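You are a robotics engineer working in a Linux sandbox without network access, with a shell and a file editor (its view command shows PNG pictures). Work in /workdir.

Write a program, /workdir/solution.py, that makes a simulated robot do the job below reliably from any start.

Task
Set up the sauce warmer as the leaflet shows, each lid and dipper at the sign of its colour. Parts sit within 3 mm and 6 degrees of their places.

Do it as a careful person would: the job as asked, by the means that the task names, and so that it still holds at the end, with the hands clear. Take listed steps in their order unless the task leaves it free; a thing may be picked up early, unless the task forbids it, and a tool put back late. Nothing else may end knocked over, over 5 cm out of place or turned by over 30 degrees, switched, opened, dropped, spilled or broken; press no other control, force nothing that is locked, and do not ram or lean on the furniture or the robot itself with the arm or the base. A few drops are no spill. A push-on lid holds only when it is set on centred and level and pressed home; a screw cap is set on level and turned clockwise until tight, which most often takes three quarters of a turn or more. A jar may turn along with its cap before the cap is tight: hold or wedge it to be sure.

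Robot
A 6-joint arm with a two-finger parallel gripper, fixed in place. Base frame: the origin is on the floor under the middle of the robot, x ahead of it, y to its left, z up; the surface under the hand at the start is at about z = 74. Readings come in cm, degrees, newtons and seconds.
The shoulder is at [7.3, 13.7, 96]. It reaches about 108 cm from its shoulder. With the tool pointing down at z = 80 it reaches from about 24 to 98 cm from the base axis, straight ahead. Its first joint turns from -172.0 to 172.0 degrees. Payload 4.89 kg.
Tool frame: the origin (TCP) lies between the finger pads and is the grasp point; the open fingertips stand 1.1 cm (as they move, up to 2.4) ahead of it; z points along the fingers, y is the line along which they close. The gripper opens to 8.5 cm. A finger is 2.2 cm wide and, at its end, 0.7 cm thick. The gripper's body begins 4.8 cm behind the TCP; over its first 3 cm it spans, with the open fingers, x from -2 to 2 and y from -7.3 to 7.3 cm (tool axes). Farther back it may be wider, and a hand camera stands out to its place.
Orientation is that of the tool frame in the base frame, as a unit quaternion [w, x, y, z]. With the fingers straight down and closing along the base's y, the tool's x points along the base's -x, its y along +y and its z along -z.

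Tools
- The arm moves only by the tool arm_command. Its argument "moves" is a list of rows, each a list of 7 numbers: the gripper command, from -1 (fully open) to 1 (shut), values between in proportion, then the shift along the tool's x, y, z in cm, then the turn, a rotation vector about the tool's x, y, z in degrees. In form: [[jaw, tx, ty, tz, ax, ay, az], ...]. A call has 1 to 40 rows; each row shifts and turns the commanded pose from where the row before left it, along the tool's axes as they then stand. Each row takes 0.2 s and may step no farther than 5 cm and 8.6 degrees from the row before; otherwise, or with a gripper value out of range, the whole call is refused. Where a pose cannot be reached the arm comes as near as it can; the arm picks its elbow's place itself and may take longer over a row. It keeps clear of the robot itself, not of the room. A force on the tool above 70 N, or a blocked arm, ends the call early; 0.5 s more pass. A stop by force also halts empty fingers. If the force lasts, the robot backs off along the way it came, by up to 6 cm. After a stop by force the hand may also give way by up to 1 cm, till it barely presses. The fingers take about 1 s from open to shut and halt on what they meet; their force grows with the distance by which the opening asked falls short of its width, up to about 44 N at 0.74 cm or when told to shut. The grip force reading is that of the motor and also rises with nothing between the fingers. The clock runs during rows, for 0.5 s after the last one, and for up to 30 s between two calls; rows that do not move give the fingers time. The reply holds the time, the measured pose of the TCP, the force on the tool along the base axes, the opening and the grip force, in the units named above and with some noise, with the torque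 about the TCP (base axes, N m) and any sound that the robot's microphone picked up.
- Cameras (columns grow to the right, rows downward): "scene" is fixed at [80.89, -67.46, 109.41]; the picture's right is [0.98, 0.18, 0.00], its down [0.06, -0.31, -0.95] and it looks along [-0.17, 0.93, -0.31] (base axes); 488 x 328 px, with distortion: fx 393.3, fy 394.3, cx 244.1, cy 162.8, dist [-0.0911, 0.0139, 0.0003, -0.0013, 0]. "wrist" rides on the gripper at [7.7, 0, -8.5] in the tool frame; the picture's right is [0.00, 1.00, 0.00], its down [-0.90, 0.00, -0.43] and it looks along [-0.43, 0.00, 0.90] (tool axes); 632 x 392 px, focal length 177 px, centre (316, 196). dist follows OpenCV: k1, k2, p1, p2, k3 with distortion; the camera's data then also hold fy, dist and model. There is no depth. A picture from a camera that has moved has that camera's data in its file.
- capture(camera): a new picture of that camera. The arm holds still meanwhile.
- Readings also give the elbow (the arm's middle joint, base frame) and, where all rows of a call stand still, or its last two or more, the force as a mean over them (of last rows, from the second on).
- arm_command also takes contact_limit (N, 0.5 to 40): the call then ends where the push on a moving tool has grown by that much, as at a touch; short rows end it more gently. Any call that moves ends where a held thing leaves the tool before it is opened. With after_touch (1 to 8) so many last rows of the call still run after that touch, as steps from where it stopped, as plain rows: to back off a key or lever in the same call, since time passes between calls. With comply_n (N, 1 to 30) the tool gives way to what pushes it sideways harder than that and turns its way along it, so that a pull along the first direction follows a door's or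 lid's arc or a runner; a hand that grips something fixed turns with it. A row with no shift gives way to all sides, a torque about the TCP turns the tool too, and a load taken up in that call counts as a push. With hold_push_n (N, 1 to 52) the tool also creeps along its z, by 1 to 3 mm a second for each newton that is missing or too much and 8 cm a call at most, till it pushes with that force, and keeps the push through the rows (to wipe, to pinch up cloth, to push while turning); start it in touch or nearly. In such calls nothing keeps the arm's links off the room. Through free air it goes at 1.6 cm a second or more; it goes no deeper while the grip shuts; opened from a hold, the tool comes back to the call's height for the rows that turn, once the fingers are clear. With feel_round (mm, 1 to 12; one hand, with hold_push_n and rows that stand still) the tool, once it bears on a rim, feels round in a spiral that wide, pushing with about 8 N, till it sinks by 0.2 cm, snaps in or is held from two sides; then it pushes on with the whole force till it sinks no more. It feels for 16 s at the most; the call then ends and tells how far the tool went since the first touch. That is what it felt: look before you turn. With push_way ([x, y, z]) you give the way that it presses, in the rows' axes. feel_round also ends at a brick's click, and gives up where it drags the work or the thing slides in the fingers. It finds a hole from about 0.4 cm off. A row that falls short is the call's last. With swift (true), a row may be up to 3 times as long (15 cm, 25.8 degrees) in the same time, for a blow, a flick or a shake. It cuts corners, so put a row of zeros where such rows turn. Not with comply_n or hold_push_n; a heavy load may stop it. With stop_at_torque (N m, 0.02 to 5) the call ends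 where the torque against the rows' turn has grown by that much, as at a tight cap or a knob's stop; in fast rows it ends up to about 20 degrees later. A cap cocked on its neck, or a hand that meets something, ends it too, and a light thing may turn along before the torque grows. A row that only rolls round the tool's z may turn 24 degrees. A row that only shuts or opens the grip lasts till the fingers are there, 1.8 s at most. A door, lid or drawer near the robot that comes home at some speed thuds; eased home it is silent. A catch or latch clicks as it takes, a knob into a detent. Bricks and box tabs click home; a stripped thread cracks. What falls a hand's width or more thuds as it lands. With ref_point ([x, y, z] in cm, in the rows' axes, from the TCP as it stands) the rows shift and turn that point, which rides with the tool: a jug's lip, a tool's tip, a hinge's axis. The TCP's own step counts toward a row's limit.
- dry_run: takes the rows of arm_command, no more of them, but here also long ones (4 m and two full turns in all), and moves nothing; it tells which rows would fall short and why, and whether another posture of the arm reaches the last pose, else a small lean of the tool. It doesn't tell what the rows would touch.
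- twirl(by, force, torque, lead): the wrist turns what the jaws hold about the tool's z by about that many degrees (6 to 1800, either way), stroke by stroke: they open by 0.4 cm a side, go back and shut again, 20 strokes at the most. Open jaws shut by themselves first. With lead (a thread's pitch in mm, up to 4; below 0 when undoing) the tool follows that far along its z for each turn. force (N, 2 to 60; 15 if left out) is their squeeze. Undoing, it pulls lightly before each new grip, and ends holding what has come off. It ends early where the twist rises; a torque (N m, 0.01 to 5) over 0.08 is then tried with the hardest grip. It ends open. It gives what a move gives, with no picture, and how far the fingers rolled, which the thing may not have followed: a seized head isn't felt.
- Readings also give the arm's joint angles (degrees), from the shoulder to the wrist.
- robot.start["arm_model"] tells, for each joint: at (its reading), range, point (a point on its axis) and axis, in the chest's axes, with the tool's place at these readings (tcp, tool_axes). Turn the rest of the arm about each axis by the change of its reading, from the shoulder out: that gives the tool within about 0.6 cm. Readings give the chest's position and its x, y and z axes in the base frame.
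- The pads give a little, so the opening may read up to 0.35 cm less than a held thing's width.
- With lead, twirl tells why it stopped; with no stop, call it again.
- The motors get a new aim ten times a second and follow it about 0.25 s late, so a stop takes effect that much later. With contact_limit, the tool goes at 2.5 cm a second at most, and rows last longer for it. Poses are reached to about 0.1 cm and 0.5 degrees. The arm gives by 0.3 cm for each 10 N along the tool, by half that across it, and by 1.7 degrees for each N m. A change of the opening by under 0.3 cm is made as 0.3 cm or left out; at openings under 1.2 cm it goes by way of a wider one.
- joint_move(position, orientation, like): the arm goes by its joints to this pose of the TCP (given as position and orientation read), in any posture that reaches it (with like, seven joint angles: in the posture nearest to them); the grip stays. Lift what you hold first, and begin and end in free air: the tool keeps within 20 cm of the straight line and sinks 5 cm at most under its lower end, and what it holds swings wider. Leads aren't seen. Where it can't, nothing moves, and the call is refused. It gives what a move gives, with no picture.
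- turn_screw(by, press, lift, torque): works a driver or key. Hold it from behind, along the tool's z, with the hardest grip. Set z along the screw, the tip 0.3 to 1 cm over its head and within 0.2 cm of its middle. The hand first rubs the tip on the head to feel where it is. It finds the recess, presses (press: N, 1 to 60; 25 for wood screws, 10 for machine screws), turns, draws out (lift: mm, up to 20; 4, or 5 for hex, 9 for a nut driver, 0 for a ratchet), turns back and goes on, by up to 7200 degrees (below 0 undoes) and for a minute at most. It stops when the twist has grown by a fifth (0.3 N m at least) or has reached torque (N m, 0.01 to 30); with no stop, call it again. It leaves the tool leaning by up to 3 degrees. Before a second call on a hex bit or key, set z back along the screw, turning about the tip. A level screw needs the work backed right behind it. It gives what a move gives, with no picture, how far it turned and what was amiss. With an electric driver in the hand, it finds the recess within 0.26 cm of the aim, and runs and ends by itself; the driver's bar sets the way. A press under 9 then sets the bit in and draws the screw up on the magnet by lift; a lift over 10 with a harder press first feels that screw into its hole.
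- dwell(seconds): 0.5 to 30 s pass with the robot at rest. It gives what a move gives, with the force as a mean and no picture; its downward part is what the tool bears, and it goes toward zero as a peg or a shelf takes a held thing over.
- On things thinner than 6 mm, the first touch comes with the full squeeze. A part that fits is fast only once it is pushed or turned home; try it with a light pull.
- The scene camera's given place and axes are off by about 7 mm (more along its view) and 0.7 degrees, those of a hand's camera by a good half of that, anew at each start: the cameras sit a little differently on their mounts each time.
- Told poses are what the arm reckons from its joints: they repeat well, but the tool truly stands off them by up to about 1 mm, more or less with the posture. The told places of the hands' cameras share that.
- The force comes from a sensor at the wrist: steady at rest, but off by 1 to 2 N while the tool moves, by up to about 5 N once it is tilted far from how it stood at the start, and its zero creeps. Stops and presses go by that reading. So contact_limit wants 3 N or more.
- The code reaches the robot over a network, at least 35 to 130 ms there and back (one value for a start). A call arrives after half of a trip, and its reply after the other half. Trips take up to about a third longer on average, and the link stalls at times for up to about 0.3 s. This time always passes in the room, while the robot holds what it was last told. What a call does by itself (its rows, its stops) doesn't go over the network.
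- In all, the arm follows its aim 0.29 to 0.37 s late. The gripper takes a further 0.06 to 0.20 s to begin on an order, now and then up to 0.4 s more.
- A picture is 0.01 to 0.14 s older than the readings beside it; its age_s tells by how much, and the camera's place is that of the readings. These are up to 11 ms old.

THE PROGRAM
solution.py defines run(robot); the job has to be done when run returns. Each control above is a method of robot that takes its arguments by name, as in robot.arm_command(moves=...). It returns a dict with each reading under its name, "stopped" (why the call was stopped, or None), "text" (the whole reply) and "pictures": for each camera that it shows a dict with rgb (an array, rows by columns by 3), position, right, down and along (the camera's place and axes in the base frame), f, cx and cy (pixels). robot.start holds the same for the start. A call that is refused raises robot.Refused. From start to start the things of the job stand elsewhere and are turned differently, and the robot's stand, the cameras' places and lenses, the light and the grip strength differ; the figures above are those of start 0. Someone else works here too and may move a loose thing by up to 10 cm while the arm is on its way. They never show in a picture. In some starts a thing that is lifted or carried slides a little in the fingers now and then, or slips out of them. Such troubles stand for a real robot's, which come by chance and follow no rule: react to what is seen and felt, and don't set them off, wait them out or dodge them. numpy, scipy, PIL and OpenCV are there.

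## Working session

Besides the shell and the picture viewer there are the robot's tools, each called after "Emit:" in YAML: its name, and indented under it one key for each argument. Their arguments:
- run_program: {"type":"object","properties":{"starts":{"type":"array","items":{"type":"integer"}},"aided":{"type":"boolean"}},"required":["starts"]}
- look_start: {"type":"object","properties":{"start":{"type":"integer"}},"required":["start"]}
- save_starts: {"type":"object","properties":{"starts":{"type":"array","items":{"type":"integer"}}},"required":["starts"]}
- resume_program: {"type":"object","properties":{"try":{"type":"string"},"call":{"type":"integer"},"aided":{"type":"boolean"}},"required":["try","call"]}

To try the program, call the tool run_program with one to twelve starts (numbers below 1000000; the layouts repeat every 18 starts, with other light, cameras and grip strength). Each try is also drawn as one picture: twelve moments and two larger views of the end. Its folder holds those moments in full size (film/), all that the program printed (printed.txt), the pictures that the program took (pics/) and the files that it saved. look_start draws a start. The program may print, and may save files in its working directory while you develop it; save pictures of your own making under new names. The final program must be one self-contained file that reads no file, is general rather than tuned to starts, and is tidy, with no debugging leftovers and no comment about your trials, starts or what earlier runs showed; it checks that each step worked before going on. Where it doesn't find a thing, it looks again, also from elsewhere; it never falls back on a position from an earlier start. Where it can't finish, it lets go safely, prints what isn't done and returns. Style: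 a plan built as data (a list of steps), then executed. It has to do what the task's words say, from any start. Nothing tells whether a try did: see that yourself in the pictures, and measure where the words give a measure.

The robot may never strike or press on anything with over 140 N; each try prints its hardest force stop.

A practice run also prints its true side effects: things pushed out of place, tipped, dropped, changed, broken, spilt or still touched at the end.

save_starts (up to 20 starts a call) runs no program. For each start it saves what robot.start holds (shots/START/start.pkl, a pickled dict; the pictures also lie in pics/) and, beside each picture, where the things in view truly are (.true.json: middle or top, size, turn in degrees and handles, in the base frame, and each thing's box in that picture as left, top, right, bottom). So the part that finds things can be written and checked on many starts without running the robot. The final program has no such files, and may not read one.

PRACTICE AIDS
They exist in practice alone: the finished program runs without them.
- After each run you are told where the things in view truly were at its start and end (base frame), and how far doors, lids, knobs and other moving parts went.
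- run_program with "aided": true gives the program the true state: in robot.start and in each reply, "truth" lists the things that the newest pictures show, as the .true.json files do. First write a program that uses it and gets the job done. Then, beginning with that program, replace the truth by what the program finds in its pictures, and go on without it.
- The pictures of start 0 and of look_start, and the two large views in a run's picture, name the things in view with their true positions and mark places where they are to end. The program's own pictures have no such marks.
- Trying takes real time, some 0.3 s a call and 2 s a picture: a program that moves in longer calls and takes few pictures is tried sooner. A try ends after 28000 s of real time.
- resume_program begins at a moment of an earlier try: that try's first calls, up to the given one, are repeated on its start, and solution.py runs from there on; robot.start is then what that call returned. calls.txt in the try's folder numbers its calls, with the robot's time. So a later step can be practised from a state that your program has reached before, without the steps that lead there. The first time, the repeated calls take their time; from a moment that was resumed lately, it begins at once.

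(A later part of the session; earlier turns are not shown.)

```bash
cd /workdir && cat src/a_geometry.py src/b_parts.py src/c_gripper.py
```

```text
"""Sets up the sauce warmer as its leaflet shows.

Every part is found by fitting a model of its edges to pictures of the hand camera. A grasp is
chosen that is clear of all other things both where the part lies and where it goes. The part is
looked at again in the hand, lowered into its seat by touch, and checked there.

Units are cm, degrees and newtons. A pose is a 4 x 4 matrix, in the robot's base frame unless
its name or comment says otherwise.
"""
import collections
import contextlib
import dataclasses
import functools
import itertools
from dataclasses import dataclass

import cv2
import numpy as np
from scipy import ndimage
from scipy.spatial.transform import Rotation


# ---------------------------------------------------------------------------------- geometry

X, Y, Z = np.eye(3)


def shift(*offset):
    pose = np.eye(4)
    pose[:3, 3] = np.ravel(offset)
    return pose


def spin(vector):
    """The turn about a vector by its length in degrees."""
    pose = np.eye(4)
    pose[:3, :3] = cv2.Rodrigues(np.radians(np.asarray(vector, float)))[0]
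    return pose


def spin_of(pose):
    return Rotation.from_matrix(pose[:3, :3]).as_rotvec(degrees=True)


def inverse(pose):
    return np.linalg.inv(pose)


def moved(pose, points):
    return np.asarray(points) @ pose[:3, :3].T + pose[:3, 3]


def norm(vectors):
    return np.linalg.norm(vectors, axis=-1)


def unit(vectors):
    return vectors / np.maximum(norm(vectors), 1e-9)[..., None]


def cross(a, b):
    """The cross product of two single vectors (much quicker than numpy's for these)."""
    return np.array([a[1] * b[2] - a[2] * b[1], a[2] * b[0] - a[0] * b[2], a[0] * b[1] - a[1] * b[0]])


def angle_between(a, b):
    return np.degrees(np.arccos(np.clip(unit(a) @ unit(b), -1, 1)))


def swing(a, b):
    """The shortest turn that takes direction a to direction b, as a vector."""
    return unit(cross(a, b)) * angle_between(a, b)


def nudged(pose, offset=(0, 0, 0), turn=(0, 0, 0), about=None):
    """The pose turned about a point (its own origin if none) and shifted, along the base axes."""
    about = pose[:3, 3] if about is None else about
    return shift(about + offset) @ spin(turn) @ shift(-about) @ pose


def heading(pose):
    return np.degrees(np.arctan2(pose[1, 0], pose[0, 0]))


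def wrapped(degrees):
    return (degrees + 180) % 360 - 180


def gap(pose, goal):
    """How far two poses lie apart, in cm and in degrees."""
    return norm(pose[:3, 3] - goal[:3, 3]), norm(spin_of(inverse(pose) @ goal))


def spaced(a, b, step):
    """Points about one step apart along a line, without its ends."""
    a, b = np.asarray(a, float), np.asarray(b, float)
    count = max(1, round(float(norm(b - a)) / step))
    return a + np.outer((np.arange(count) + 0.5) / count, b - a)


def ring(count):
    """Level directions, evenly spread."""
    angles = np.linspace(0, 2 * np.pi, count, endpoint=False)
    return np.c_[np.cos(angles), np.sin(angles), 0 * angles]


class Shape:
    """Boxes and upright cylinders with cuts through them, and the edges and colours they show."""

    def __init__(self, step=0.35):
        self.step = step
        self.solids, self.cuts = [], []     # rows of: middle, half size, whether round
        self.drums = []                     # round walls, whose outline moves with the view
        self.points, self.tangents = np.zeros((0, 3)), np.zeros((0, 3))
        self.facing = np.zeros((0, 3))      # the side from which alone an edge shows, if any
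        self.patches = {}                   # colour: rows of a point and its normal
        self.dyed = None                    # the colour and the corners of a solid that is all of that colour

    def edge(self, points, tangents, facing):
        self.points = np.vstack([self.points, points])
        self.tangents = np.vstack([self.tangents, np.broadcast_to(tangents, points.shape)])
        self.facing = np.vstack([self.facing, np.broadcast_to(facing, points.shape)])

    def line(self, *corners, facing=0):
        for a, b in itertools.pairwise(np.array(corners, float)):
            self.edge(spaced(a, b, self.step), unit(b - a), facing)

    def rectangle(self, x, y, length, width, z, facing=0):
        self.line(*[(x + i * length / 2, y + j * width / 2, z)
                    for i, j in ((1, 1), (-1, 1), (-1, -1), (1, -1), (1, 1))], facing=facing)

    def circle(self, x, y, radius, z, facing=0):
        out = ring(4 * round(1.6 * radius / self.step))
        self.edge(out * radius + (x, y, z), np.cross(Z, out), facing)

    def box(self, x, y, length, width, low, high, edges="", cut=False):
        (self.cuts if cut else self.solids).append(
            (x, y, (low + high) / 2, length / 2, width / 2, (high - low) / 2 + 0.01 * cut, 0))
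        for z, facing in self.levels(low, high, edges):
            self.rectangle(x, y, length, width, z, facing)
        if "side" in edges:
            for i, j in itertools.product((-length / 2, length / 2), (-width / 2, width / 2)):
                self.line((x + i, y + j, low), (x + i, y + j, high))

    def cylinder(self, x, y, radius, low, high, edges="", cut=False):
        (self.cuts if cut else self.solids).append(
            (x, y, (low + high) / 2, radius, radius, (high - low) / 2 + 0.01 * cut, 1))
        for z, facing in self.levels(low, high, edges):
            self.circle(x, y, radius, z, facing)
        if "side" in edges:
            self.drums.append((spaced((x, y, low), (x, y, high), self.step), radius))

    @staticmethod
    def levels(low, high, edges):
        """A sheet shows only the outline of the face that is turned to the eye."""
        named = {"top": [(high, 0)], "foot": [(low, 0)], "sheet": [(high, Z), (low, -Z)]}
        return [level for name in edges.split() for level in named.get(name, [])]

    def paint(self, colour, points, normals=0):
        """Points at which a colour shows; if they have normals, only while these point up."""
        rows = np.c_[points, np.broadcast_to(normals, np.shape(points))]
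        self.patches[colour] = np.vstack([self.patches.get(colour, np.zeros((0, 6))), rows])

    def paint_wall(self, colour, radius, heights, rise=0.0):
        for z in heights:
            self.paint(colour, ring(16) * radius + z * Z, unit(ring(16) + rise * Z))

    def dye(self, colour):
        """The solid that was added last is all of one colour."""
        *middle, a, b, c, is_round = self.solids[-1]
        rim = ring(16) if is_round else np.array([(i, j, 0) for i in (-1, 1) for j in (-1, 1)])
        self.dyed = colour, np.vstack([rim + Z, rim - Z]) * (a, b, c) + middle

    def colours_at(self, pose):
        """For each colour that shows at a pose, where it does."""
        shown = {colour: rows[rows[:, 3:] @ pose[2, :3] >= 0.6 * norm(rows[:, 3:]), :3]
                 for colour, rows in self.patches.items()}
        return {colour: moved(pose, points) for colour, points in shown.items() if len(points)}

    def edges_from(self, eye):
        """Points and tangents of all edges, hidden or not, for an eye in the shape's frame."""
        shown = ((eye - self.points) * self.facing).sum(1) >= 0
        points, tangents = [self.points[shown]], [self.tangents[shown]]
        for axis, radius in self.drums:
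            to_eye = (eye - axis[0]) * (1, 1, 0)
            cos = radius / max(norm(to_eye), 1e-6)
            if cos < 0.9:
                for side in (-1, 1):
                    out = cos * unit(to_eye) + side * np.sqrt(1 - cos ** 2) * np.cross(Z, unit(to_eye))
                    points.append(axis + radius * out)
                    tangents.append(np.tile(Z, (len(axis), 1)))
        return np.vstack(points), np.vstack(tangents)

    @staticmethod
    def crossings(bodies, starts, ways):
        """How far along each ray it enters and leaves each body."""
        bodies = np.array(bodies)
        at, ways = starts[:, None] - bodies[:, :3], np.where(abs(ways) < 1e-7, 1e-7, ways)[:, None]
        half, is_round = bodies[:, 3:6] * np.sign(ways), bodies[:, 6] > 0
        near, far = (-half - at) / ways, (half - at) / ways
        enter, leave = near.max(-1), far.min(-1)
        a, b = (ways[..., :2] ** 2).sum(-1), (at * ways)[..., :2].sum(-1)
        root = np.sqrt(np.maximum(b * b - a * ((at[..., :2] ** 2).sum(-1) - bodies[:, 3] ** 2), 0))
        return (np.where(is_round, np.maximum(enter, (-b - root) / a), enter),
                np.where(is_round, np.minimum(leave, (-b + root) / a), leave))

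    def hides(self, points, eye):
        """Which points the shape hides from an eye, all in the shape's frame."""
        ways = unit(eye - points)
        enter, leave = self.crossings(self.solids, points, ways)
        enter = np.maximum(enter, 0)
        blocked = (leave - enter > 0.06) & (enter < norm(eye - points)[:, None])
        if self.cuts:
            cut_in, cut_out = self.crossings(self.cuts, points, ways)
            blocked &= ~((cut_in[:, None] < enter[..., None] + 0.05)
                         & (cut_out[:, None] > leave[..., None] - 0.05)).any(-1)
        return blocked.any(-1)

    def distance(self, points, bore=2.0):
        """How far points in the shape's frame lie outside it (negative inside); round cuts go deeper by bore."""
        def nearest(bodies, bore):
            bodies = np.array(bodies)
            at, is_round = points[:, None] - bodies[:, :3], bodies[:, 6] > 0
            x, y, z = np.moveaxis(abs(at) - bodies[:, 3:6], -1, 0)
            x = np.where(is_round, np.hypot(at[..., 0], at[..., 1]) - bodies[:, 3], x)
            over = np.stack([x, np.where(is_round, -np.inf, y), z - bore * is_round])
            return (np.sqrt((np.maximum(over, 0) ** 2).sum(0)) + np.minimum(over.max(0), 0)).min(1)
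        outside = nearest(self.solids, 0)
        return np.maximum(outside, -nearest(self.cuts, bore)) if self.cuts else outside

    def outline(self):
        """Points along the rims of all its solids, about 1 cm apart."""
        rims = Shape(step=1.0)
        for x, y, z, a, b, c, is_round in self.solids:
            if is_round:
                rims.cylinder(x, y, a, z - c, z + c, "top foot")
            else:
                rims.box(x, y, 2 * a, 2 * b, z - c, z + c, "top side foot")
        return rims.points

    def bounds(self):
        solids = np.array(self.solids)
        return (solids[:, :3] - solids[:, 3:6]).min(0), (solids[:, :3] + solids[:, 3:6]).max(0)

    def middle(self):
        return np.mean(self.bounds, axis=0)

    def radius(self):
        return norm(self.bounds[1] - self.middle)


# ------------------------------------------------------------------------------------- parts
# A shape's origin is the middle of its foot. The base's x runs along it, its signs are at -y.

TABLE_HEIGHT = 74.0
BOARD_SIZE = np.array([88.0, 34.0])
BOARD_THICKNESS = 1.0
COLOURS = ("red", "green", "yellow")
PITCH = 9.0                                  # between the three places of the warmer
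DECK = 1.8                                   # height of the base's deck
CANDLE_Y, DIPPER_Y, SIGN_Y = -1.0, 6.4, -7.84
PANEL_X, PANEL_HEIGHT, SIGN_HEIGHT = 14.0, 8.0, 4.38
PLATE_THICKNESS, RIM_THICKNESS, POT_HEIGHT, LID_PLUG = 0.5, 0.3, 5.2, 0.5


def either_way(*values):
    return sorted({sign * value for value in values for sign in (-1, 1)})


def board_shape():
    shape = Shape(step=1.5)
    shape.box(0, 0, *BOARD_SIZE, -BOARD_THICKNESS, 0, "top")
    shape.paint("wood", [(x, y, 0) for x in range(-43, 44, 2) for y in range(-16, 17, 4)])
    shape.paint("grey", [(x, y, 0) for x in range(-48, 49, 2) for y in range(-18, 19, 4)
                         if abs(x) > 44 or abs(y) > 17])
    return shape


def leaflet_shape():
    shape = Shape(step=0.7)
    shape.box(0, 14.85, 42.0, 29.7, -0.3, 0, "top")
    shape.paint("white", [(x, y, 0) for x in np.linspace(-20, 20, 21) for y in (0.5, 1.5)]
                + [(x, y, 0) for x in either_way(17, 19, 20.5) for y in (3, 5, 7)])
    return shape


def base_shape():
    shape = Shape(step=0.5)
    shape.box(0, 0, 29.87, 17.47, 0, DECK, "top")
    for x in (-PITCH, 0, PITCH):
        for y, inner, top in ((CANDLE_Y, 2.29, 2.4), (DIPPER_Y, 1.89, 2.95)):
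            shape.cylinder(x, y, inner + 0.3, DECK, top, "top foot")
            shape.cylinder(x, y, inner, DECK, top, "foot", cut=True)
            shape.circle(x, y, inner, top - 0.09)
        shape.box(x, SIGN_Y, 5.92, 1.21, DECK, 2.96, "top side foot")
        shape.box(x, SIGN_Y, 5.34, 0.6, DECK, 2.96, cut=True)
        shape.rectangle(x, SIGN_Y, 5.32, 0.57, 2.8)
    for x in (-PANEL_X, PANEL_X):
        shape.box(x, CANDLE_Y, 1.19, 9.68, DECK, 3.97, "top side foot")
        shape.box(x, CANDLE_Y, 0.64, 9.16, DECK, 3.97, cut=True)
        shape.rectangle(x, CANDLE_Y, 0.62, 9.14, 3.8)
    shape.paint("grey", [(x, y, DECK) for x in (-13, -4.5, 4.5, 13) for y in (-6.5, -3, 2, 5, 8)])
    return shape


def candle_shape():
    shape = Shape(step=0.25)
    shape.cylinder(0, 0, 2.19, 0, 2.18, "top side foot")
    shape.circle(0, 0, 2.0, 2.18)
    shape.paint("white", np.vstack([ring(8) * 1.6, ring(4) * 0.7]) + (0, 0, 2.17), Z)
    shape.paint("grey", ring(8) * 1.3, -Z)
    shape.paint_wall("grey", 2.1, (0.6, 1.6), -0.2)
    return shape


def panel_shape(faces=True):
    """Without its faces, only its corners: all that tells its pose when it is seen edge on."""
    shape = Shape(step=0.3)
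    shape.box(0, 0, 0.47, 8.94, 0, PANEL_HEIGHT - 0.02)
    shape.box(0, 0, 0.47, 3.96, PANEL_HEIGHT - 0.02, 8.95)
    shape.box(0, 0, 0.47, 3.44, 8.95, 9.19)
    corners = [(4.47, 0), (4.47, 7.98), (1.98, 7.98), (1.72, 9.19)]
    corners += [(-y, z) for y, z in corners[::-1]]
    for y, z in corners:
        shape.edge(np.array([(x, y, z) for x in (-0.1, 0, 0.1)]), X, 0)
    for side in (-1, 1) if faces else ():
        x = 0.23 * side
        shape.line(*[(x, y, z) for y, z in corners + corners[:1]])
        for y in either_way(0.8, 2.4):
            shape.line((x, y - 0.19, 2.84), (x, y - 0.19, 6.34), (x, y + 0.19, 6.34),
                       (x, y + 0.19, 2.84), (x, y - 0.19, 2.84), facing=side * X)
    shape.paint("grey", [(0, y, 8.0) for y in either_way(2.6, 3.3, 4)] + [(0, y, 9.1) for y in (-1.3, 0, 1.3)], Z)
    for side in (X, -X):
        shape.paint("grey", [(0, y, z) for y in (-3.5, 0, 3.5) for z in (1.2, 4.5, 7.2)], side)
    return shape


def plate_shape():
    shape = Shape(step=0.45)
    shape.box(0, 0, 30.46, 9.43, 0, PLATE_THICKNESS, "sheet")
    for x in (-PITCH, 0, PITCH):
        shape.cylinder(x, 0, 3.7, 0, PLATE_THICKNESS, "sheet", cut=True)
    for x in (-PANEL_X, PANEL_X):
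        shape.box(x, 0, 0.65, 4.19, 0, PLATE_THICKNESS, "sheet", cut=True)
    shape.paint("grey", [(x, y, PLATE_THICKNESS) for x in (-13, -4.5, 4.5, 13) for y in (-3.5, 3.5)])
    return shape


def pot_shape():
    shape = Shape(step=0.3)
    shape.cylinder(0, 0, 4.17, POT_HEIGHT - RIM_THICKNESS, POT_HEIGHT - 0.02, "sheet")
    shape.cylinder(0, 0, 3.58, 0, POT_HEIGHT - RIM_THICKNESS, "side")
    shape.cylinder(0, 0, 3.43, 0.15, POT_HEIGHT - 0.02, "top foot", cut=True)
    shape.circle(0, 0, 3.58, 0, facing=-Z)
    shape.paint("grey", np.vstack([ring(12) * 3.8, ring(4) * 2]) + (0, 0, POT_HEIGHT - 0.05), Z)
    shape.paint("grey", ring(8) * 2.5, -Z)
    shape.paint_wall("grey", 3.5, (1.2, 3.6), -0.2)
    return shape


def lid_shape(colour):
    shape = Shape(step=0.25)
    shape.cylinder(0, 0, 3.25, 0, LID_PLUG)
    shape.cylinder(0, 0, 4.1, LID_PLUG, 0.8, "sheet")
    shape.cylinder(0, 0, 1.06, 0.8, 3.1, "top side foot")
    shape.dye(colour)
    shape.paint(colour, [(x, y, z) for x, y, _ in ring(4) * 0.6 for z in (1.5, 2.7)], Z)
    shape.paint_wall(colour, 0.6, (1.5, 2.7), 0.5)
    shape.paint("grey", ring(12) * 3.5 + (0, 0, 0.8))
    return shape


def dipper_shape(colour):
    """The stem stands on the cup's +y side."""
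    shape = Shape(step=0.25)
    shape.cylinder(0, 0, 1.78, 0, 3.0, "top side")
    shape.cylinder(0, 0, 1.62, 0.15, 3.0, cut=True)
    shape.circle(0, 0, 1.78, 0, facing=-Z)
    shape.box(0, 1.5, 0.98, 0.22, 3.05, 10.0, "side")
    shape.box(0, 1.5, 1.48, 1.06, 10.08, 13.92, "top side foot")
    shape.dye(colour)
    shape.paint(colour, [(x, 1.5, z) for x in (-0.35, 0.35) for z in (10.7, 11.6, 12.5, 13.4)])
    return shape


def sign_shape(colour):
    shape = Shape(step=0.25)
    shape.box(0, 0, 5.14, 0.47, 0, SIGN_HEIGHT, "top side foot")
    shape.dye(colour)
    shape.paint(colour, [(x, 0, z) for x in (-2.2, -1.1, 0, 1.1, 2.2) for z in (4.0, 3.5, 1.6)])
    return shape


def blocks(*boxes):
    shape = Shape()
    for box in boxes:
        shape.box(*box)
    return shape


def table_shape():
    """The board and the table, sunk a little under what lies on them, and the wall, in the board's frame."""
    return blocks((0, 0, *BOARD_SIZE, -2, -0.1), (0, 20, 146, 79, -5, -0.1 - BOARD_THICKNESS),
                  (0, 62, 200, 8, -5, 80))


@dataclass(frozen=True, eq=False)
class Grasp:
    """A way to hold a part: the tool's pose in the part's frame."""
    tool: np.ndarray
    width: float
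    cost: float
    sidle: float = 0.0              # the fingers come in from this far along the tool's x
    wedging: tuple = ()             # the tool's poses from closing the fingers on, if it then leans over
    grounded: bool = False          # the fingertips go down to what the part lies on
    rearing: bool = False           # the part is stood up on its foot before it is lifted
    profile: Shape = None           # what shows of the part in the fingers, if that is not its shape

    @property
    def first(self):
        """The tool's pose in which the fingers close."""
        return self.wedging[0] if self.wedging else self.tool

    @property
    def opening(self):
        return min(self.width + (0.95 if self.grounded else 1.2), FULL_OPENING)


def grasps(points, closings, width, leans, depths, cost=0.0, sidles=(0.0,), **traits):
    """Grasps from above, leaning about the closing line, with the tips some depth past a point."""
    result = []
    for point, closing, lean, sidle in itertools.product(points, closings, leans, sidles):
        axes = np.eye(4)
        axes[:3, :3] = np.c_[cross(Z, closing), closing, -Z]
        result += [Grasp(shift(point) @ axes @ spin(lean * Y) @ shift(0, 0, depth - fingertip(width)),
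                         width, cost + min(abs(lean), 75) / 50 + 0.7 * rank, sidle, **traits)
                   for rank, depth in enumerate(depths)]
    return result


def flat_grasps(height, closings, width, leans, **traits):
    """Grasps on the edges of a sheet that lies flat: the fingers' lowest corners are at its far face."""
    result = []
    for grasp in grasps([0 * X], closings, width, either_way(*leans), (0,), 2, grounded=True, **traits):
        down = unit(grasp.tool[:3, 2] * (1, 1, 0))
        corners = moved(grasp.tool, [(x, 0, fingertip(width)) for x in (-1.1, 1.1)])
        lowest = corners[(corners @ (down + 0.01 * Z)).argmax()]
        result.append(dataclasses.replace(grasp, tool=shift(0.1 * down + height * Z - lowest) @ grasp.tool))
    return result


def wedge_grasps():
    """The plate is too wide for the fingers, and too heavy to stay level when pinched off its middle.

    So a bridge between its holes is pinched and raised and, while the far end still rests, the hand
    leans over until one finger is under the bridge and the other on top.
    """
    result = []
    for side in (-1, 1):
        bridge = np.array([side * PITCH / 2, 0, PLATE_THICKNESS / 2])
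        for grasp in grasps([bridge], (X, -X), 1.45, [0], (1.35,)):
            *path, tool = [nudged(shift(-0.5 * Z) @ grasp.tool, lift * Z, -lean * side * Y, bridge)
                           for lift, lean in ((2.0, 13), (2.7, 26), (2.7, 55), (0, 43))]
            result.append(dataclasses.replace(grasp, tool=tool, wedging=(grasp.tool, *path), grounded=True))
    return result


@dataclass(frozen=True, eq=False)
class Kind:
    name: str
    shape: Shape
    symmetry: int           # so many turns about its z leave it the same; 0 if it is round
    rests: tuple            # how it may stand: (turn, heights of its lowest point over the board)
    tumbles: tuple = ()     # the turns in which it may lie after a fall
    grasps: tuple = ()
    stand: Shape = None     # what holds it up at the start
    entry: float = 0.0      # how deep it goes into its seat
    drop: float = 0.0       # how far over its seat the fingers have to let it go
    play: float = 0.0       # how far off the middle of its seat it is sure to go in
    steady: bool = True     # whether it can be left standing on the board

    def equivalents(self, pose):
        """The poses that are the same as one, for all that shows."""
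        return [pose @ spin(turn * Z) for turn in range(0, 360, 360 // (self.symmetry or 24))]

    @property
    def falls(self):
        """The rests in which it may lie on the board or the table."""
        return tuple((turn, [height]) for turn in self.tumbles for height in (0, -BOARD_THICKNESS))

    def slants(self):
        """Turns in which it may lie or lean on other things after a fall."""
        tilts = range(5, 31, 5) if self.shape.radius > 10 else range(20, 180, 25)
        rolls = range(0, 360 // self.symmetry, 45) if self.symmetry else [0]
        leaning = [spin_of(spin(tilt * X) @ spin(roll * Z)) for tilt in tilts for roll in rolls]
        return [0 * X, *self.tumbles, *leaning] if self.tumbles else []


def make_kinds():
    on_board, on_table = (0 * X, [0.0]), (0 * X, [-BOARD_THICKNESS])

    def anywhere(tilt):
        return on_board, on_table, (tilt * X, [-BOARD_THICKNESS])
    rolled = [spin_of(spin((94.5 + 6.5 * np.cos(np.radians(roll))) * X) @ spin(roll * Z))
              for roll in range(0, 360, 40)]
    both_x, both_y, edge_on = (X, -X), (Y, -Y), panel_shape(faces=False)
    kinds = [
        Kind("leaflet", leaflet_shape(), 1, ((60 * X, [-0.8]),), stand=blocks((0, 14, 41.6, 27, -15, -0.3))),
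        Kind("base", base_shape(), 1, (on_board,)),
        Kind("plate", plate_shape(), 2, ((0 * X, [1.5]),), (0 * X,), wedge_grasps(),
             blocks(*[(x, 0, 0.6, 11, -1.5, 0) for x in either_way(PITCH / 2)]), entry=1.2, play=0.04),
        Kind("pot", pot_shape(), 0, anywhere(15), (180 * X, 97 * X),
             grasps([(0, 0, 5.05)], [Y], 8.3, either_way(0, 12, 24, 36), (0.8,), sidles=(-3, 3))
             + grasps([(0, 0, 2.0)], [Y], 7.16, either_way(*range(60, 181, 15)), (0.8,), cost=1),
             entry=4.9, drop=0.9, play=0.05),
        Kind("candle", candle_shape(), 0, anywhere(19), (180 * X, 90 * X),
             grasps([(0, 0, 1.75)], [Y], 4.38, either_way(0, 12, 24, 36, 48, 60), (0.8, 0.45))
             + grasps([(0, 0, 1.0)], [Y], 4.38, either_way(*range(75, 181, 15)), (0.6, 0), cost=1), entry=0.6),
        *(Kind(f"{colour} lid", lid_shape(colour), 0, anywhere(15), (141 * X, 180 * X),
               grasps([(0, 0, 2.4)], [Y], 2.2, either_way(0, 12, 24, 36, 48), (1.15, 0.7)), entry=0.5, play=0.1)
          for colour in COLOURS),
        *(Kind(f"{colour} sign", sign_shape(colour), 2, (on_board,), (90 * X,),
               grasps([(0, 0, 3.4)], both_x, 5.2, either_way(*range(0, 100, 12)), (1.4, 0.9))
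               + grasps(np.outer((0.8, 2.0, 3.2), Z), both_x, 5.2, either_way(*range(45, 181, 15)), (0.3,), cost=0.5)
               + flat_grasps(3.4, both_x, 5.2, (35, 48, 60, 90, 115)),
               blocks((0, 0, 6.1, 1.3, 0, 1.25)), entry=1.2)
          for colour in COLOURS),
        *(Kind(f"{colour} dipper", dipper_shape(colour), 1, (on_board, on_table), rolled,
               grasps([(0, 1.5, 12.2)], both_y, 1.2, either_way(0, 15, 30, 45, 60), (1.5,))
               + grasps([(0, 1.5, 12.2)], both_x, 1.6, either_way(0, 15, 30, 45, 60), (1.5,))
               + grasps([(0, 0, 1.8)], ring(24), 3.6, either_way(40, 50, 62, 75, 90, 105, 120), (0.6,)),
               entry=1.2)
          for colour in COLOURS),
        Kind("panel", panel_shape(), 2, (on_board,), (90 * Y,),
             grasps([(0, 0, 8.0)], both_x, 0.5, either_way(0, 15, 30, 45), (1.5,), profile=edge_on)
             + grasps([(0, y, 7.0) for y in either_way(2.8)], both_x, 0.5, either_way(*range(0, 61, 15)), (1.5,),
                      cost=1, profile=edge_on)
             + flat_grasps(8.8, both_y, 3.96, (35, 45, 55), rearing=True),
             blocks((0, 0, 1.3, 9.9, 0, 1.6)), entry=2.2, steady=False)]
    return {kind.name: kind for kind in kinds}


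# ----------------------------------------------------------------------------------- gripper

FULL_OPENING = 8.5
CAMERA_IN_TOOL = shift(7.65, 0, -8.6) @ spin(-25.46 * Y) @ spin(90 * Z)


def fingertip(opening):
    """How far ahead of the TCP the fingertips stand."""
    return np.sqrt(5.715 ** 2 - (opening / 2 - 0.6) ** 2) - 3.265


def finger_blocks(opening):
    """The fingers, their links and the palm as convex blocks: (outline in y and z, half of x)."""
    y, z = opening / 2, fingertip(opening)
    elbow = (6.4 + 0.17 * y, -6.0 - 0.7 * y)
    right = [([(y, z), (y + 0.75, z), (y + 0.75, z - 3.8), (y, z - 3.8)], 1.1),
             ([(y + 0.7, z - 0.6), (y + 1.4, z - 0.8), (y + 1.45, z - 4.4), (y + 0.7, z - 4.4)], 1.0),
             ([(y + 0.1, z - 3.9), (y + 1.5, z - 3.8), (y + 1.5, z - 5.0), (1.9, -8.6), (0.6, -7.8),
               (y + 0.1, z - 4.6)], 1.95),
             ([(y + 1.4, z - 4.2), (y + 3.0, z - 4.2), (y + 3.45, z - 4.8), elbow,
               (elbow[0] - 0.6, elbow[1] - 1.2), (3.0, -9.8), (y + 1.4, z - 5.4)], 1.4)]
    left = [([(-a, b) for a, b in outline], half) for outline, half in right]
    palm = [(1.6, -4.9), (3.0, -6.0), (4.3, -9.0), (3.8, -10.5)]
    return right + left + [(palm + [(-a, b) for a, b in palm[::-1]], 1.9)]


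@functools.cache
def hand_shape(opening):
    """The gripper roughly, for what it hides from its own camera."""
    tip = fingertip(opening)
    return blocks((0, 0, 3.9, 13, -10, -4.9),
                  *[(0, y, 2.2, 1.4, tip - 4, tip) for y in either_way(opening / 2 + 0.7)],
                  *[(0, y, 3.9, 3.3, -5, tip - 3.9) for y in either_way(opening / 2 + 1.7)])


@functools.cache
def hand_balls(opening):
    """Small balls all over the gripper, its camera and the wrist: rows of x, y, z and radius."""
    balls = []
    for outline, half in finger_blocks(opening):
        fine = half < 1.2
        step, radius = (0.55, 0.0) if fine else (1.2, 0.2)
        rim = np.vstack([np.vstack([a, spaced(a, b, step)])
                         for a, b in itertools.pairwise(outline + outline[:1])])
        sides = np.linspace(-half, half, 3)
        balls += [(x, y, z, radius) for x in sides for y, z in rim]
        balls += [(x, *np.mean(outline, axis=0), radius) for x in sides]
    balls += [(0, 0, z, 4.0) for z in (-14, -17, -20)] + [(x, y, -11, 0.8) for x, y, _ in 3.2 * ring(12)]
    balls += [(-4.3, y, z, 1.3) for y in (-0.9, 0.9) for z in (-9.6, -11.4)]
    balls += [(8.4, 0, -10.2, 2.1), (6.5, 0, -11.5, 1.5), (4.5, 0, -12.5, 1.5)]
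    return np.array(balls)
```

```bash
cd /workdir && cat src/d_vision.py src/e_search.py
```

```text
# ------------------------------------------------------------------------------------ vision

def ramp(values, zero, one):
    return np.clip((values - zero) / (one - zero), 0, 1)


def sample(image, pixels):
    """Interpolated values of an image at an array of pixels of shape (n, m, 2)."""
    return cv2.remap(image, pixels.astype(np.float32), None, cv2.INTER_LINEAR,
                     borderMode=cv2.BORDER_REPLICATE)


class Mount:
    """How the hand camera truly sits, as a pose in the frame of the camera as it is told."""

    def __init__(self):
        self.pose = np.eye(4)


class View:
    """One picture of the hand camera."""

    def __init__(self, picture, opening, mount):
        self.rgb, self.mount = picture["rgb"], mount
        self.focal, self.centre = picture["f"], np.array([picture["cx"], picture["cy"]]) - 0.5
        self.told = shift(picture["position"])
        axes = np.c_[picture["right"], picture["down"], picture["along"]]
        self.told[:3, :3] = Rotation.from_matrix(axes).as_matrix()
        self.free = self.mask_gripper(opening)
        self.carried = []       # the (shape, pose) in the fingers, which hides things in this view alone

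    def mask_gripper(self, opening):
        mask = np.zeros(self.rgb.shape[:2], np.uint8)
        to_camera = inverse(CAMERA_IN_TOOL @ self.mount.pose)
        for outline, half in finger_blocks(opening):
            corners = moved(to_camera, [(x, y, z) for y, z in outline for x in (-half, half)])
            pixels = corners[:, :2] / np.maximum(corners[:, 2:], 0.5) * self.focal + self.centre
            cv2.fillConvexPoly(mask, cv2.convexHull(np.int32(pixels.round())), 1)
        mask[[0, -1]] = mask[:, [0, -1]] = 1
        return ndimage.distance_transform_edt(mask == 0).astype(np.float32)

    @property
    def camera(self):
        return self.told @ self.mount.pose

    @property
    def eye(self):
        return self.camera[:3, 3]

    def tones(self):
        """The picture, smoothed, with edges in shade about as strong as edges in light."""
        smooth = cv2.GaussianBlur(self.rgb.astype(np.float32), (0, 0), 0.55)
        return np.log(smooth + 0.25 * np.median(smooth))

    @property
    def hsv(self):
        """Hue, saturation and brightness, without the cast that shows on the grey gripper."""
        gripper = self.rgb[ndimage.binary_erosion(self.free == 0, iterations=8)].mean(0)
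        balanced = np.float32(self.rgb * (gripper[1] / gripper / 255))
        return cv2.cvtColor(cv2.GaussianBlur(balanced, (0, 0), 0.7), cv2.COLOR_RGB2HSV)

    def colours(self):
        """For each colour, how well each pixel fits it."""
        hue, strength, light = cv2.split(self.hsv)

        def hued(middle, half):
            return ramp(abs(wrapped(hue - middle)), half + 5, half) * ramp(light, 0.06, 0.12)
        grey = ramp(strength, 0.27, 0.17)
        return {"red": hued(3, 13) * ramp(strength, 0.42, 0.55),
                "green": hued(118, 30) * ramp(strength, 0.22, 0.35),
                "yellow": hued(45, 7) * ramp(strength, 0.52, 0.64),
                "wood": hued(39, 7) * ramp(strength, 0.18, 0.26),
                "grey": grey, "white": grey * ramp(light / np.median(light), 0.9, 1.25)}

    def project(self, points):
        """Pixels and depths of points."""
        local = moved(inverse(self.camera), points)
        depth = np.maximum(local[..., 2], 0.01)
        return local[..., :2] / depth[..., None] * self.focal + self.centre, depth

    def directions(self, points, tangents):
        """The pixels of edge points, and the ways along and across their edges in the picture."""
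        pixels = self.project(points)[0]
        along = unit(self.project(points + 0.05 * tangents)[0] - pixels)
        return pixels, along, np.c_[-along[:, 1], along[:, 0]]

    def shows(self, pixels, margin=0):
        """Which pixels lie in the picture and off the gripper."""
        column = np.clip(pixels[..., 0].round(), 0, self.free.shape[1] - 1).astype(int)
        row = np.clip(pixels[..., 1].round(), 0, self.free.shape[0] - 1).astype(int)
        return self.free[row, column] > margin

    def sees(self, points, bodies):
        """Which points are in the picture and not behind any of the (shape, pose) bodies."""
        seen, eye = self.shows(self.project(points)[0]), self.eye
        ways = unit(points - eye)
        for shape, pose in [*bodies, *self.carried]:
            to_body = moved(pose, shape.middle) - eye
            near = seen & (norm(np.cross(ways, to_body)) < shape.radius)
            if near.any():
                to_shape = inverse(pose)
                seen[near] = ~shape.hides(moved(to_shape, points[near]), moved(to_shape, eye))
        return seen

    def edges_of(self, shape, pose, others):
        """The visible edge points of a shape and their tangents, in the shape's frame."""
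        points, tangents = shape.edges_from(moved(inverse(pose), self.eye))
        placed, turned = moved(pose, points), tangents @ pose[:3, :3].T
        pixels, _, across = self.directions(placed, turned)
        keep = norm(np.cross(unit(placed - self.eye), turned)) > 0.25
        keep &= self.shows(pixels + 3 * across) & self.shows(pixels - 3 * across)
        keep[keep] = self.sees(placed[keep], [(shape, pose), *others])
        _, apart = np.unique(pixels[keep] // 1.5 @ (1, 1000), return_index=True)
        return points[keep][apart], tangents[keep][apart]

    def measure(self, points, tangents, reach):
        """Looks across modelled edges for the picture's edges, as far as reach pixels.

        Gives for each point the offset found in pixels, how clear the edge is (0 to 1), and how
        fast the point's pixel crosses the edge when the point shifts along the base axes.
        """
        (pixels, along, across), depth = self.directions(points, tangents), self.project(points)[1]
        steps = np.arange(-round(2 * reach) - 2, round(2 * reach) + 3) / 2
        lines = pixels[:, None] + steps[:, None] * across[:, None]
        before, middle, after = (sample(self.tones, lines + side * along[:, None])
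                                 for side in (-1.2, 0, 1.2))
        profile = (before + middle + after) / 3
        slope = norm(profile[:, 2:] - profile[:, :-2])
        drift = norm(after - before)[:, 1:-1] / 2.4
        steps = steps[1:-1]
        peak = (slope[:, 1:-1] >= slope[:, 2:]) & (slope[:, 1:-1] > slope[:, :-2])
        clear = ramp(slope, 0.02, 0.1) * ramp(drift / (slope + 1e-6), 0.55, 0.25)
        merit = peak * (clear * np.sqrt(slope) * np.exp(-(steps / reach) ** 2))[:, 1:-1]
        rows, best = np.arange(len(points)), merit.argmax(1) + 1
        a, b, c = (slope[rows, best + k] for k in (-1, 0, 1))
        offset = steps[best] + 0.25 * np.clip((a - c) / np.minimum(a - 2 * b + c, -1e-9), -1, 1)
        rate = np.c_[across * self.focal, -(across * (pixels - self.centre)).sum(1)] / depth[:, None]
        return offset, clear[rows, best] * (merit.max(1) > 0), rate @ self.camera[:3, :3].T


def edge_equations(view, pose, pivot, edges, reach):
    """Weighted equations for a small shift and turn of a shape about a point of its own, from one view."""
    points = moved(pose, edges[0])
    offset, clear, rate = view.measure(points, edges[1] @ pose[:3, :3].T, reach)
    weight = np.sqrt(clear / (1 + (offset / (0.4 * reach)) ** 2))
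    rate = rate * weight[:, None]
    arms = points - moved(pose, pivot)
    return np.c_[rate, np.radians(np.cross(arms, rate))], offset * weight, points


SURE = 0.33         # from this support on, a thing counts as found


def fit(shape, pose, views, others, give, reaches, axes=np.eye(3), pivot=None):
    """The pose near the given one at which the shape's edges meet those of the pictures.

    give tells how far it may be expected to shift along the axes and to turn about them, round
    the pivot or else its middle.
    """
    pivot = shape.middle if pivot is None else pivot
    frame = np.kron(np.eye(2), axes)
    stiffness = frame @ np.diag(1 / np.square(give, dtype=float)) @ frame.T
    total = np.zeros(6)
    for reach in reaches:
        edges = [view.edges_of(shape, pose, others) for view in views]
        for _ in range(3):
            matrix, vector = stiffness.copy(), -stiffness @ total
            for view, seen in zip(views, edges):
                if len(seen[0]):
                    rows, offsets, _ = edge_equations(view, pose, pivot, seen, reach)
                    matrix += rows.T @ rows / reach
                    vector += rows.T @ offsets / reach
            step = np.linalg.solve(matrix, vector)
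            total += step
            pose = nudged(pose, step[:3], step[3:], moved(pose, pivot))
    return pose


@dataclass(frozen=True)
class Match:
    """How well pictures bear out a shape at a pose: its edges and its colours, each from 0 to 1."""
    pose: np.ndarray
    edges: float
    colours: float
    shown: float        # how much of it the pictures would show, all added up

    @property
    def support(self):
        return self.edges * self.colours


def match(shape, pose, views, others=()):
    met, count, agreed = 0.0, 0, collections.defaultdict(list)
    for view in views:
        points, tangents = view.edges_of(shape, pose, others)
        if len(points):
            offset, clear, _ = view.measure(moved(pose, points), tangents @ pose[:3, :3].T, 1.5)
            met += (clear * ramp(abs(offset), 1.4, 0.6)).sum()
            count += len(points)
        for colour, patch in shape.colours_at(pose).items():
            patch = patch[view.sees(patch, others)]
            if len(patch):
                agreed[colour] += list(sample(view.colours[colour], view.project(patch)[0][None])[0])
    coloured = min((np.mean(values) for values in agreed.values()), default=1.0)
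    return Match(pose, met / (count + 10), ramp(coloured, 0.15, 0.65), count / len(shape.points))


def fitted(shape, guess, views, others, give, reaches=(4, 3, 2, 1.5, 1.2)):
    return match(shape, fit(shape, guess, views, others, give, reaches), views, others)


class Glance:
    """A view of a part in the fingers. Its methods take and give the part's pose in the tool's frame.

    One view tells little about distance. But between the pads a part all but only slides straight
    up or down, under its weight or a push, and turns about the closing line.
    """

    def __init__(self, shape, view, tool, others):
        self.shape, self.view, self.tool, self.others = shape, view, tool, others
        self.plumb = spin(np.degrees(np.arctan2(-tool[2, 0], -tool[2, 2])) * Y)[:3, :3]     # its z is down

    def match(self, held):
        return match(self.shape, self.tool @ held, [self.view], self.others)

    def fit(self, held, give, reaches=(2, 1.5, 1.2)):
        return inverse(self.tool) @ fit(self.shape, self.tool @ held, [self.view], self.others, give, reaches,
                                        self.tool[:3, :3] @ self.plumb, inverse(held)[:3, 3])

    def cover(self, held):
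        """The pixels that the part's dyed solid would cover, each as a vote from -1 to 1 by its colour."""
        if not self.shape.dyed:
            return np.zeros(1)
        colour, corners = self.shape.dyed
        hull = cv2.convexHull(np.int32(16 * self.view.project(moved(self.tool @ held, corners))[0]))
        covered = cv2.fillConvexPoly(np.zeros(self.view.free.shape, np.uint8), hull, 1, shift=4)
        return 2 * self.view.colours[colour][covered * self.view.free > 0] - 1

    def doubt(self, offsets, turn):
        """How much better than no slide a slide has to explain the pictures."""
        return 0.03 + 0.04 * np.hypot(norm(offsets @ self.plumb / (0.1, 0.3, 0.5)), turn / 5) ** 0.7

    def slides(self, held):
        """A few poses after a slide that is large enough to show plainly, all with strong edges."""
        view, pose = self.view, self.tool @ held
        outline, tangents = view.edges_of(self.shape, pose, self.others)
        if not len(outline):
            return []
        some = slice(None, None, len(outline) // 60 + 1)
        outline, tangents = outline[some], tangents[some]
        before, _, across = view.directions(moved(pose, outline), tangents @ pose[:3, :3].T)
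        grid = np.mgrid[-0.18:0.19:0.06, 0:1, -1.2:2.31:0.07][:, :, 0].T @ self.plumb.T
        offsets, angles, merits = grid.reshape(-1, 3), np.arange(-24, 24.1, 0.5), []
        for angle in angles:
            pixels, _ = view.project(moved(self.tool, moved(spin(angle * Y) @ held, outline) + offsets[:, None]))
            slope = norm(sample(view.tones, pixels + across / 2) - sample(view.tones, pixels - across / 2))
            merits.append(np.where(view.shows(pixels), np.tanh(slope / 0.1), 0.3).mean(1) - self.doubt(offsets, angle))
        merits = np.reshape(merits, (-1, *grid.shape[:2]))
        peaks = np.where(merits == ndimage.maximum_filter(merits, (11, 7, 13)), merits, -1).ravel()
        guesses = [shift(offsets[index % len(offsets)]) @ spin(angles[index // len(offsets)] * Y) @ held
                   for index in np.argsort(-peaks)[:4]]
        return [slid for slid in (self.fit(guess, (0.02, 0.05, 0.07, 1, 1.5, 1)) for guess in guesses)
                if abs(((view.project(moved(self.tool @ slid, outline))[0] - before) * across).sum(1)).max() > 1.8]


def likeliest_hold(held, slides, glances):
    """Of a part's pose in the hand, give or take a pixel, and some after slides, the one best borne out."""
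    def merit(options):
        return np.mean([glance.match(option).edges + glance.cover(option).sum() / area
                        for glance, option in zip(glances, options)])

    def merit_of_slide(slid):
        slide = slid @ inverse(held)
        return merit([slid] * len(glances)) - glances[0].doubt(slide[:3, 3], norm(spin_of(slide)))
    area = max(len(glances[0].cover(held)), 300)
    still = merit([glance.fit(held, (0.02, 0.02, 0.04, 0.3, 0.4, 0.3), [1.2]) for glance in glances])
    return max([slid for slid in slides if merit_of_slide(slid) > still], key=merit_of_slide, default=held)


def calibrate(mount, shape, pose, views):
    """Finds how the camera sits on the hand from views of one level shape; gives the shape's pose."""
    stiffness = np.diag(1 / np.square([3, 3, 3, 0.001, 0.001, 10] + [0.5] * 6))
    for reach in (7, 6, 5, 4, 3, 2, 1.5, 1.2, 1.2):
        edges = [view.edges_of(shape, pose, ()) for view in views]
        for _ in range(4):
            matrix, vector = stiffness.copy(), np.zeros(12)
            for view, seen in zip(views, edges):
                rows, offsets, points = edge_equations(view, pose, shape.middle, seen, reach)
                axes, rate = view.camera[:3, :3], rows[:, :3]
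                rows = np.c_[rows, -rate @ axes, -np.radians(np.cross(points - view.eye, rate)) @ axes]
                matrix += rows.T @ rows
                vector += rows.T @ offsets
            step = np.linalg.solve(matrix, vector)
            pose = nudged(pose, step[:3], step[3:6], moved(pose, shape.middle))
            mount.pose = mount.pose @ shift(step[6:9]) @ spin(step[9:])
    return pose


class Sweep:
    """Level slices through a region, each holding the edges and colours that views see there.

    Only what truly lies in a slice falls on the same cells from all views, so sliding a shape's
    level edges over the slices finds it without a first guess.
    """

    def __init__(self, views, frame, low, high, cell=0.25):
        self.views, self.frame, self.cell = views, frame, cell
        x, y = np.meshgrid(*[np.arange(a, b, cell) for a, b in zip(low, high)])
        self.grid, self.slices = np.dstack([x, y, 0 * x]), {}

    def slice(self, level):
        if level not in self.slices:
            points = np.float32(moved(self.frame, self.grid + 2 * level * self.cell * Z))
            sums, weights = {}, 0.03
            for view in self.views:
                pixels, _ = view.project(points)
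                ways = points - view.eye
                nearness = 120 * self.cell * ways[..., 2] / (ways ** 2).sum(-1)
                weight = np.float32(view.shows(pixels, 4) * np.square(nearness ** 2))
                tones = sample(view.tones, pixels)
                dx, dy = (cv2.Sobel(tones, -1, *order, scale=1 / 8) for order in ((1, 0), (0, 1)))
                xx, yy, xy = (np.einsum("ijk,ijk->ij", a, b) for a, b in ((dx, dx), (dy, dy), (dx, dy)))
                layers = {name: sample(image, pixels) for name, image in view.colours.items()}
                layers.update(cos=(xx - yy) / (xx + yy + 0.003), sin=2 * xy / (xx + yy + 0.003))
                for name, layer in layers.items():
                    sums[name] = sums.get(name, 0) + layer * weight
                weights += weight
            self.slices[level] = {name: cv2.GaussianBlur(layer / weights, (0, 0), 0.6)
                                  for name, layer in sums.items()}
        return self.slices[level]

    def gather(self, name, points, weights, window):
        """For each cell of a window, the weighted mean of a layer at points laid out from it."""
        (top, bottom), (left, right) = window
        total = np.zeros((bottom - top, right - left), np.float32)
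        for (x, y, level), weight in zip(np.rint(points / self.cell / (1, 1, 2)).astype(int), weights):
            row, column = max(top + y, 0), max(left + x, 0)
            part = self.slice(level)[name][row:max(bottom + y, 0), column:max(right + x, 0)]
            total[row - top - y:, column - left - x:][:len(part), :part.shape[1]] += float(weight) * part
        return total / len(points)

    def score(self, shape, lie, allowed):
        """The score at each allowed cell for a shape that lies in a given way over it."""
        whole = [(0, size) for size in allowed.shape]
        score = allowed * np.min([self.gather(colour, patch, np.ones(len(patch)), whole)
                                  for colour, patch in shape.colours_at(lie).items()], axis=0)
        score *= score > 0.2
        if score.any():
            window = [(cells.min(), cells.max() + 1) for cells in np.nonzero(score)]
            eye = moved(inverse(lie), 500 * Z)
            points, tangents = shape.edges_from(eye)
            tangents = tangents @ lie[:3, :3].T
            keep = np.flatnonzero((abs(tangents[:, 2]) < 0.7) & ~shape.hides(points, eye))
            keep = keep[::len(keep) // 200 + 1]
            points, doubled = moved(lie, points[keep]), 2 * np.arctan2(tangents[keep, 1], tangents[keep, 0])
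            score[tuple(slice(*span) for span in window)] *= (
                0.15 - self.gather("cos", points, np.cos(doubled), window)
                - self.gather("sin", points, np.sin(doubled), window))
        return score

    def guesses(self, shape, lies, count, taken=()):
        """The likeliest poses of a shape whose middle is not over a (shape, pose) body in taken."""
        allowed = np.ones(self.grid.shape[:2], bool)
        for body, pose in taken:
            local = moved(inverse(pose) @ self.frame, self.grid)
            if abs(pose[2, 2]) > 0.7:
                allowed &= ((local < body.bounds[0]) | (local > body.bounds[1]))[..., :2].any(-1)
        best, which = np.zeros(allowed.shape, np.float32), np.zeros(allowed.shape, int)
        for index, lie in enumerate(lies):
            score = self.score(shape, lie, allowed)
            which[score > best] = index
            best = np.maximum(best, score)
        rows, columns = np.nonzero((best == ndimage.maximum_filter(best, 7)) & (best > 0.04))
        around = cv2.dilate(best, np.uint8(abs(np.hypot(*np.mgrid[-5:6, -5:6]) - 4.5) < 0.6))
        order = np.argsort((0.85 * around - best)[rows, columns])[:count]       # peaks before ridges
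        return [self.frame @ shift(self.grid[row, column]) @ lies[which[row, column]]
                for row, column in zip(rows[order], columns[order])]


def ways_to_lie(kind, turn, height):
    """Poses of a part at rest, headed every way, with its coloured spot over the origin."""
    shape, pose = kind.shape, spin(turn)
    spot = next(iter(shape.colours_at(pose).values())).mean(0)
    points = moved(pose, shape.outline)
    pose = shift(-spot[0], -spot[1], height - points[:, 2].min()) @ pose
    upright = abs(pose[2, 2]) > 0.999
    if kind.symmetry == 0:
        turns = [0] if upright else np.arange(0, 360, 30 if pose[2, 2] > 0.9 else 15)
    else:
        step = min(15, 40 / norm((points - spot)[:, :2]).max())
        turns = np.arange(0, 360 / kind.symmetry if upright else 360, max(step, 3))
    return [spin(angle * Z) @ pose for angle in turns]


def overlaps(shape, pose, others, taken, depth=0.25):
    """Whether a shape reaches into one of the other (shape, pose) bodies, or lies within a taken one."""
    def inside(point, body):
        return (np.minimum(point - body.bounds[0], body.bounds[1] - point) > -0.3).all()
    return (any(body.distance(moved(inverse(at) @ pose, shape.outline), 0).min() < -depth for body, at in others)
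            or any(inside(moved(inverse(at) @ pose, shape.middle), body) for body, at in taken))


def fit_at_rest(kind, guess, sweep, others, give):
    """The match of a part that may be shifted and turned by give.

    If it all but stands upright, it does; and so for standing on the board or the table.
    """
    shape, views = kind.shape, sweep.views
    found = fitted(shape, guess, views, others, give)
    tilt = swing(found.pose[:3, 2], Z)
    if norm(tilt) > 14:
        return found
    upright = nudged(found.pose, turn=tilt, about=moved(found.pose, shape.middle))
    for floor in sweep.frame[2, 3] - np.array([0, BOARD_THICKNESS]):
        if abs(upright[2, 3] - floor) < 0.4:
            upright[2, 3], give = floor, (*give[:2], 0.01)
    level = fitted(shape, upright, views, others, (*give[:3], 0.01, 0.01, 8), (3, 2, 1.5, 1.2))
    leans = kind.tumbles and np.radians(norm(tilt)) * shape.radius > 0.35 and found.support > level.support + 0.05
    return found if leans else level


def search(sweep, kind, rests, count, others, taken, along=()):
    """The matches of up to count parts of a kind that lie in one of the rests, the best first.

    The other bodies may hide a part, as may those along with it, whose poses are in its frame and
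    which keep it from tilting.
    """
    shape, tilt, candidates, found = kind.shape, 0.5 if along else 8, [], []
    for turn, heights in rests:
        lies = [lie for height in heights for lie in ways_to_lie(kind, turn, height)]
        for guess in sweep.guesses(shape, lies, count + 2, taken):
            if not overlaps(shape, guess, others, taken, depth=0.25 * len(heights)):
                hiding = [*others, *((body, guess @ at) for body, at in along)]
                candidates.append(fit_at_rest(kind, guess, sweep, hiding, (1, 1, 0.2 * len(heights), tilt, tilt, 8)))
    for candidate in sorted(candidates, key=lambda candidate: -candidate.support):
        chosen = [(shape, other.pose) for other in found]
        if (len(found) < count and candidate.support > SURE and candidate.shown > 0.3
                and not overlaps(shape, candidate.pose, [*others, *chosen], [*taken, *chosen], depth=0.4)):
            found.append(candidate)
    return found


def right_way_up(pose, views):
    """The pose of a sign, turned about its face if need be so that its word is in the upper half."""
    turned = pose @ shift(0, 0, SIGN_HEIGHT) @ spin(180 * Y)
    band = np.mgrid[-2:2.01:0.1, 0:1, 2.6:3.51:0.15].reshape(3, -1).T

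    def lettering(pose):
        pixels = [view.project(moved(pose, band))[0] for view in views]
        return np.median([sample(view.tones, at[None])[0].std(0).sum() for view, at in zip(views, pixels)])
    return max(pose, turned, key=lettering)
```

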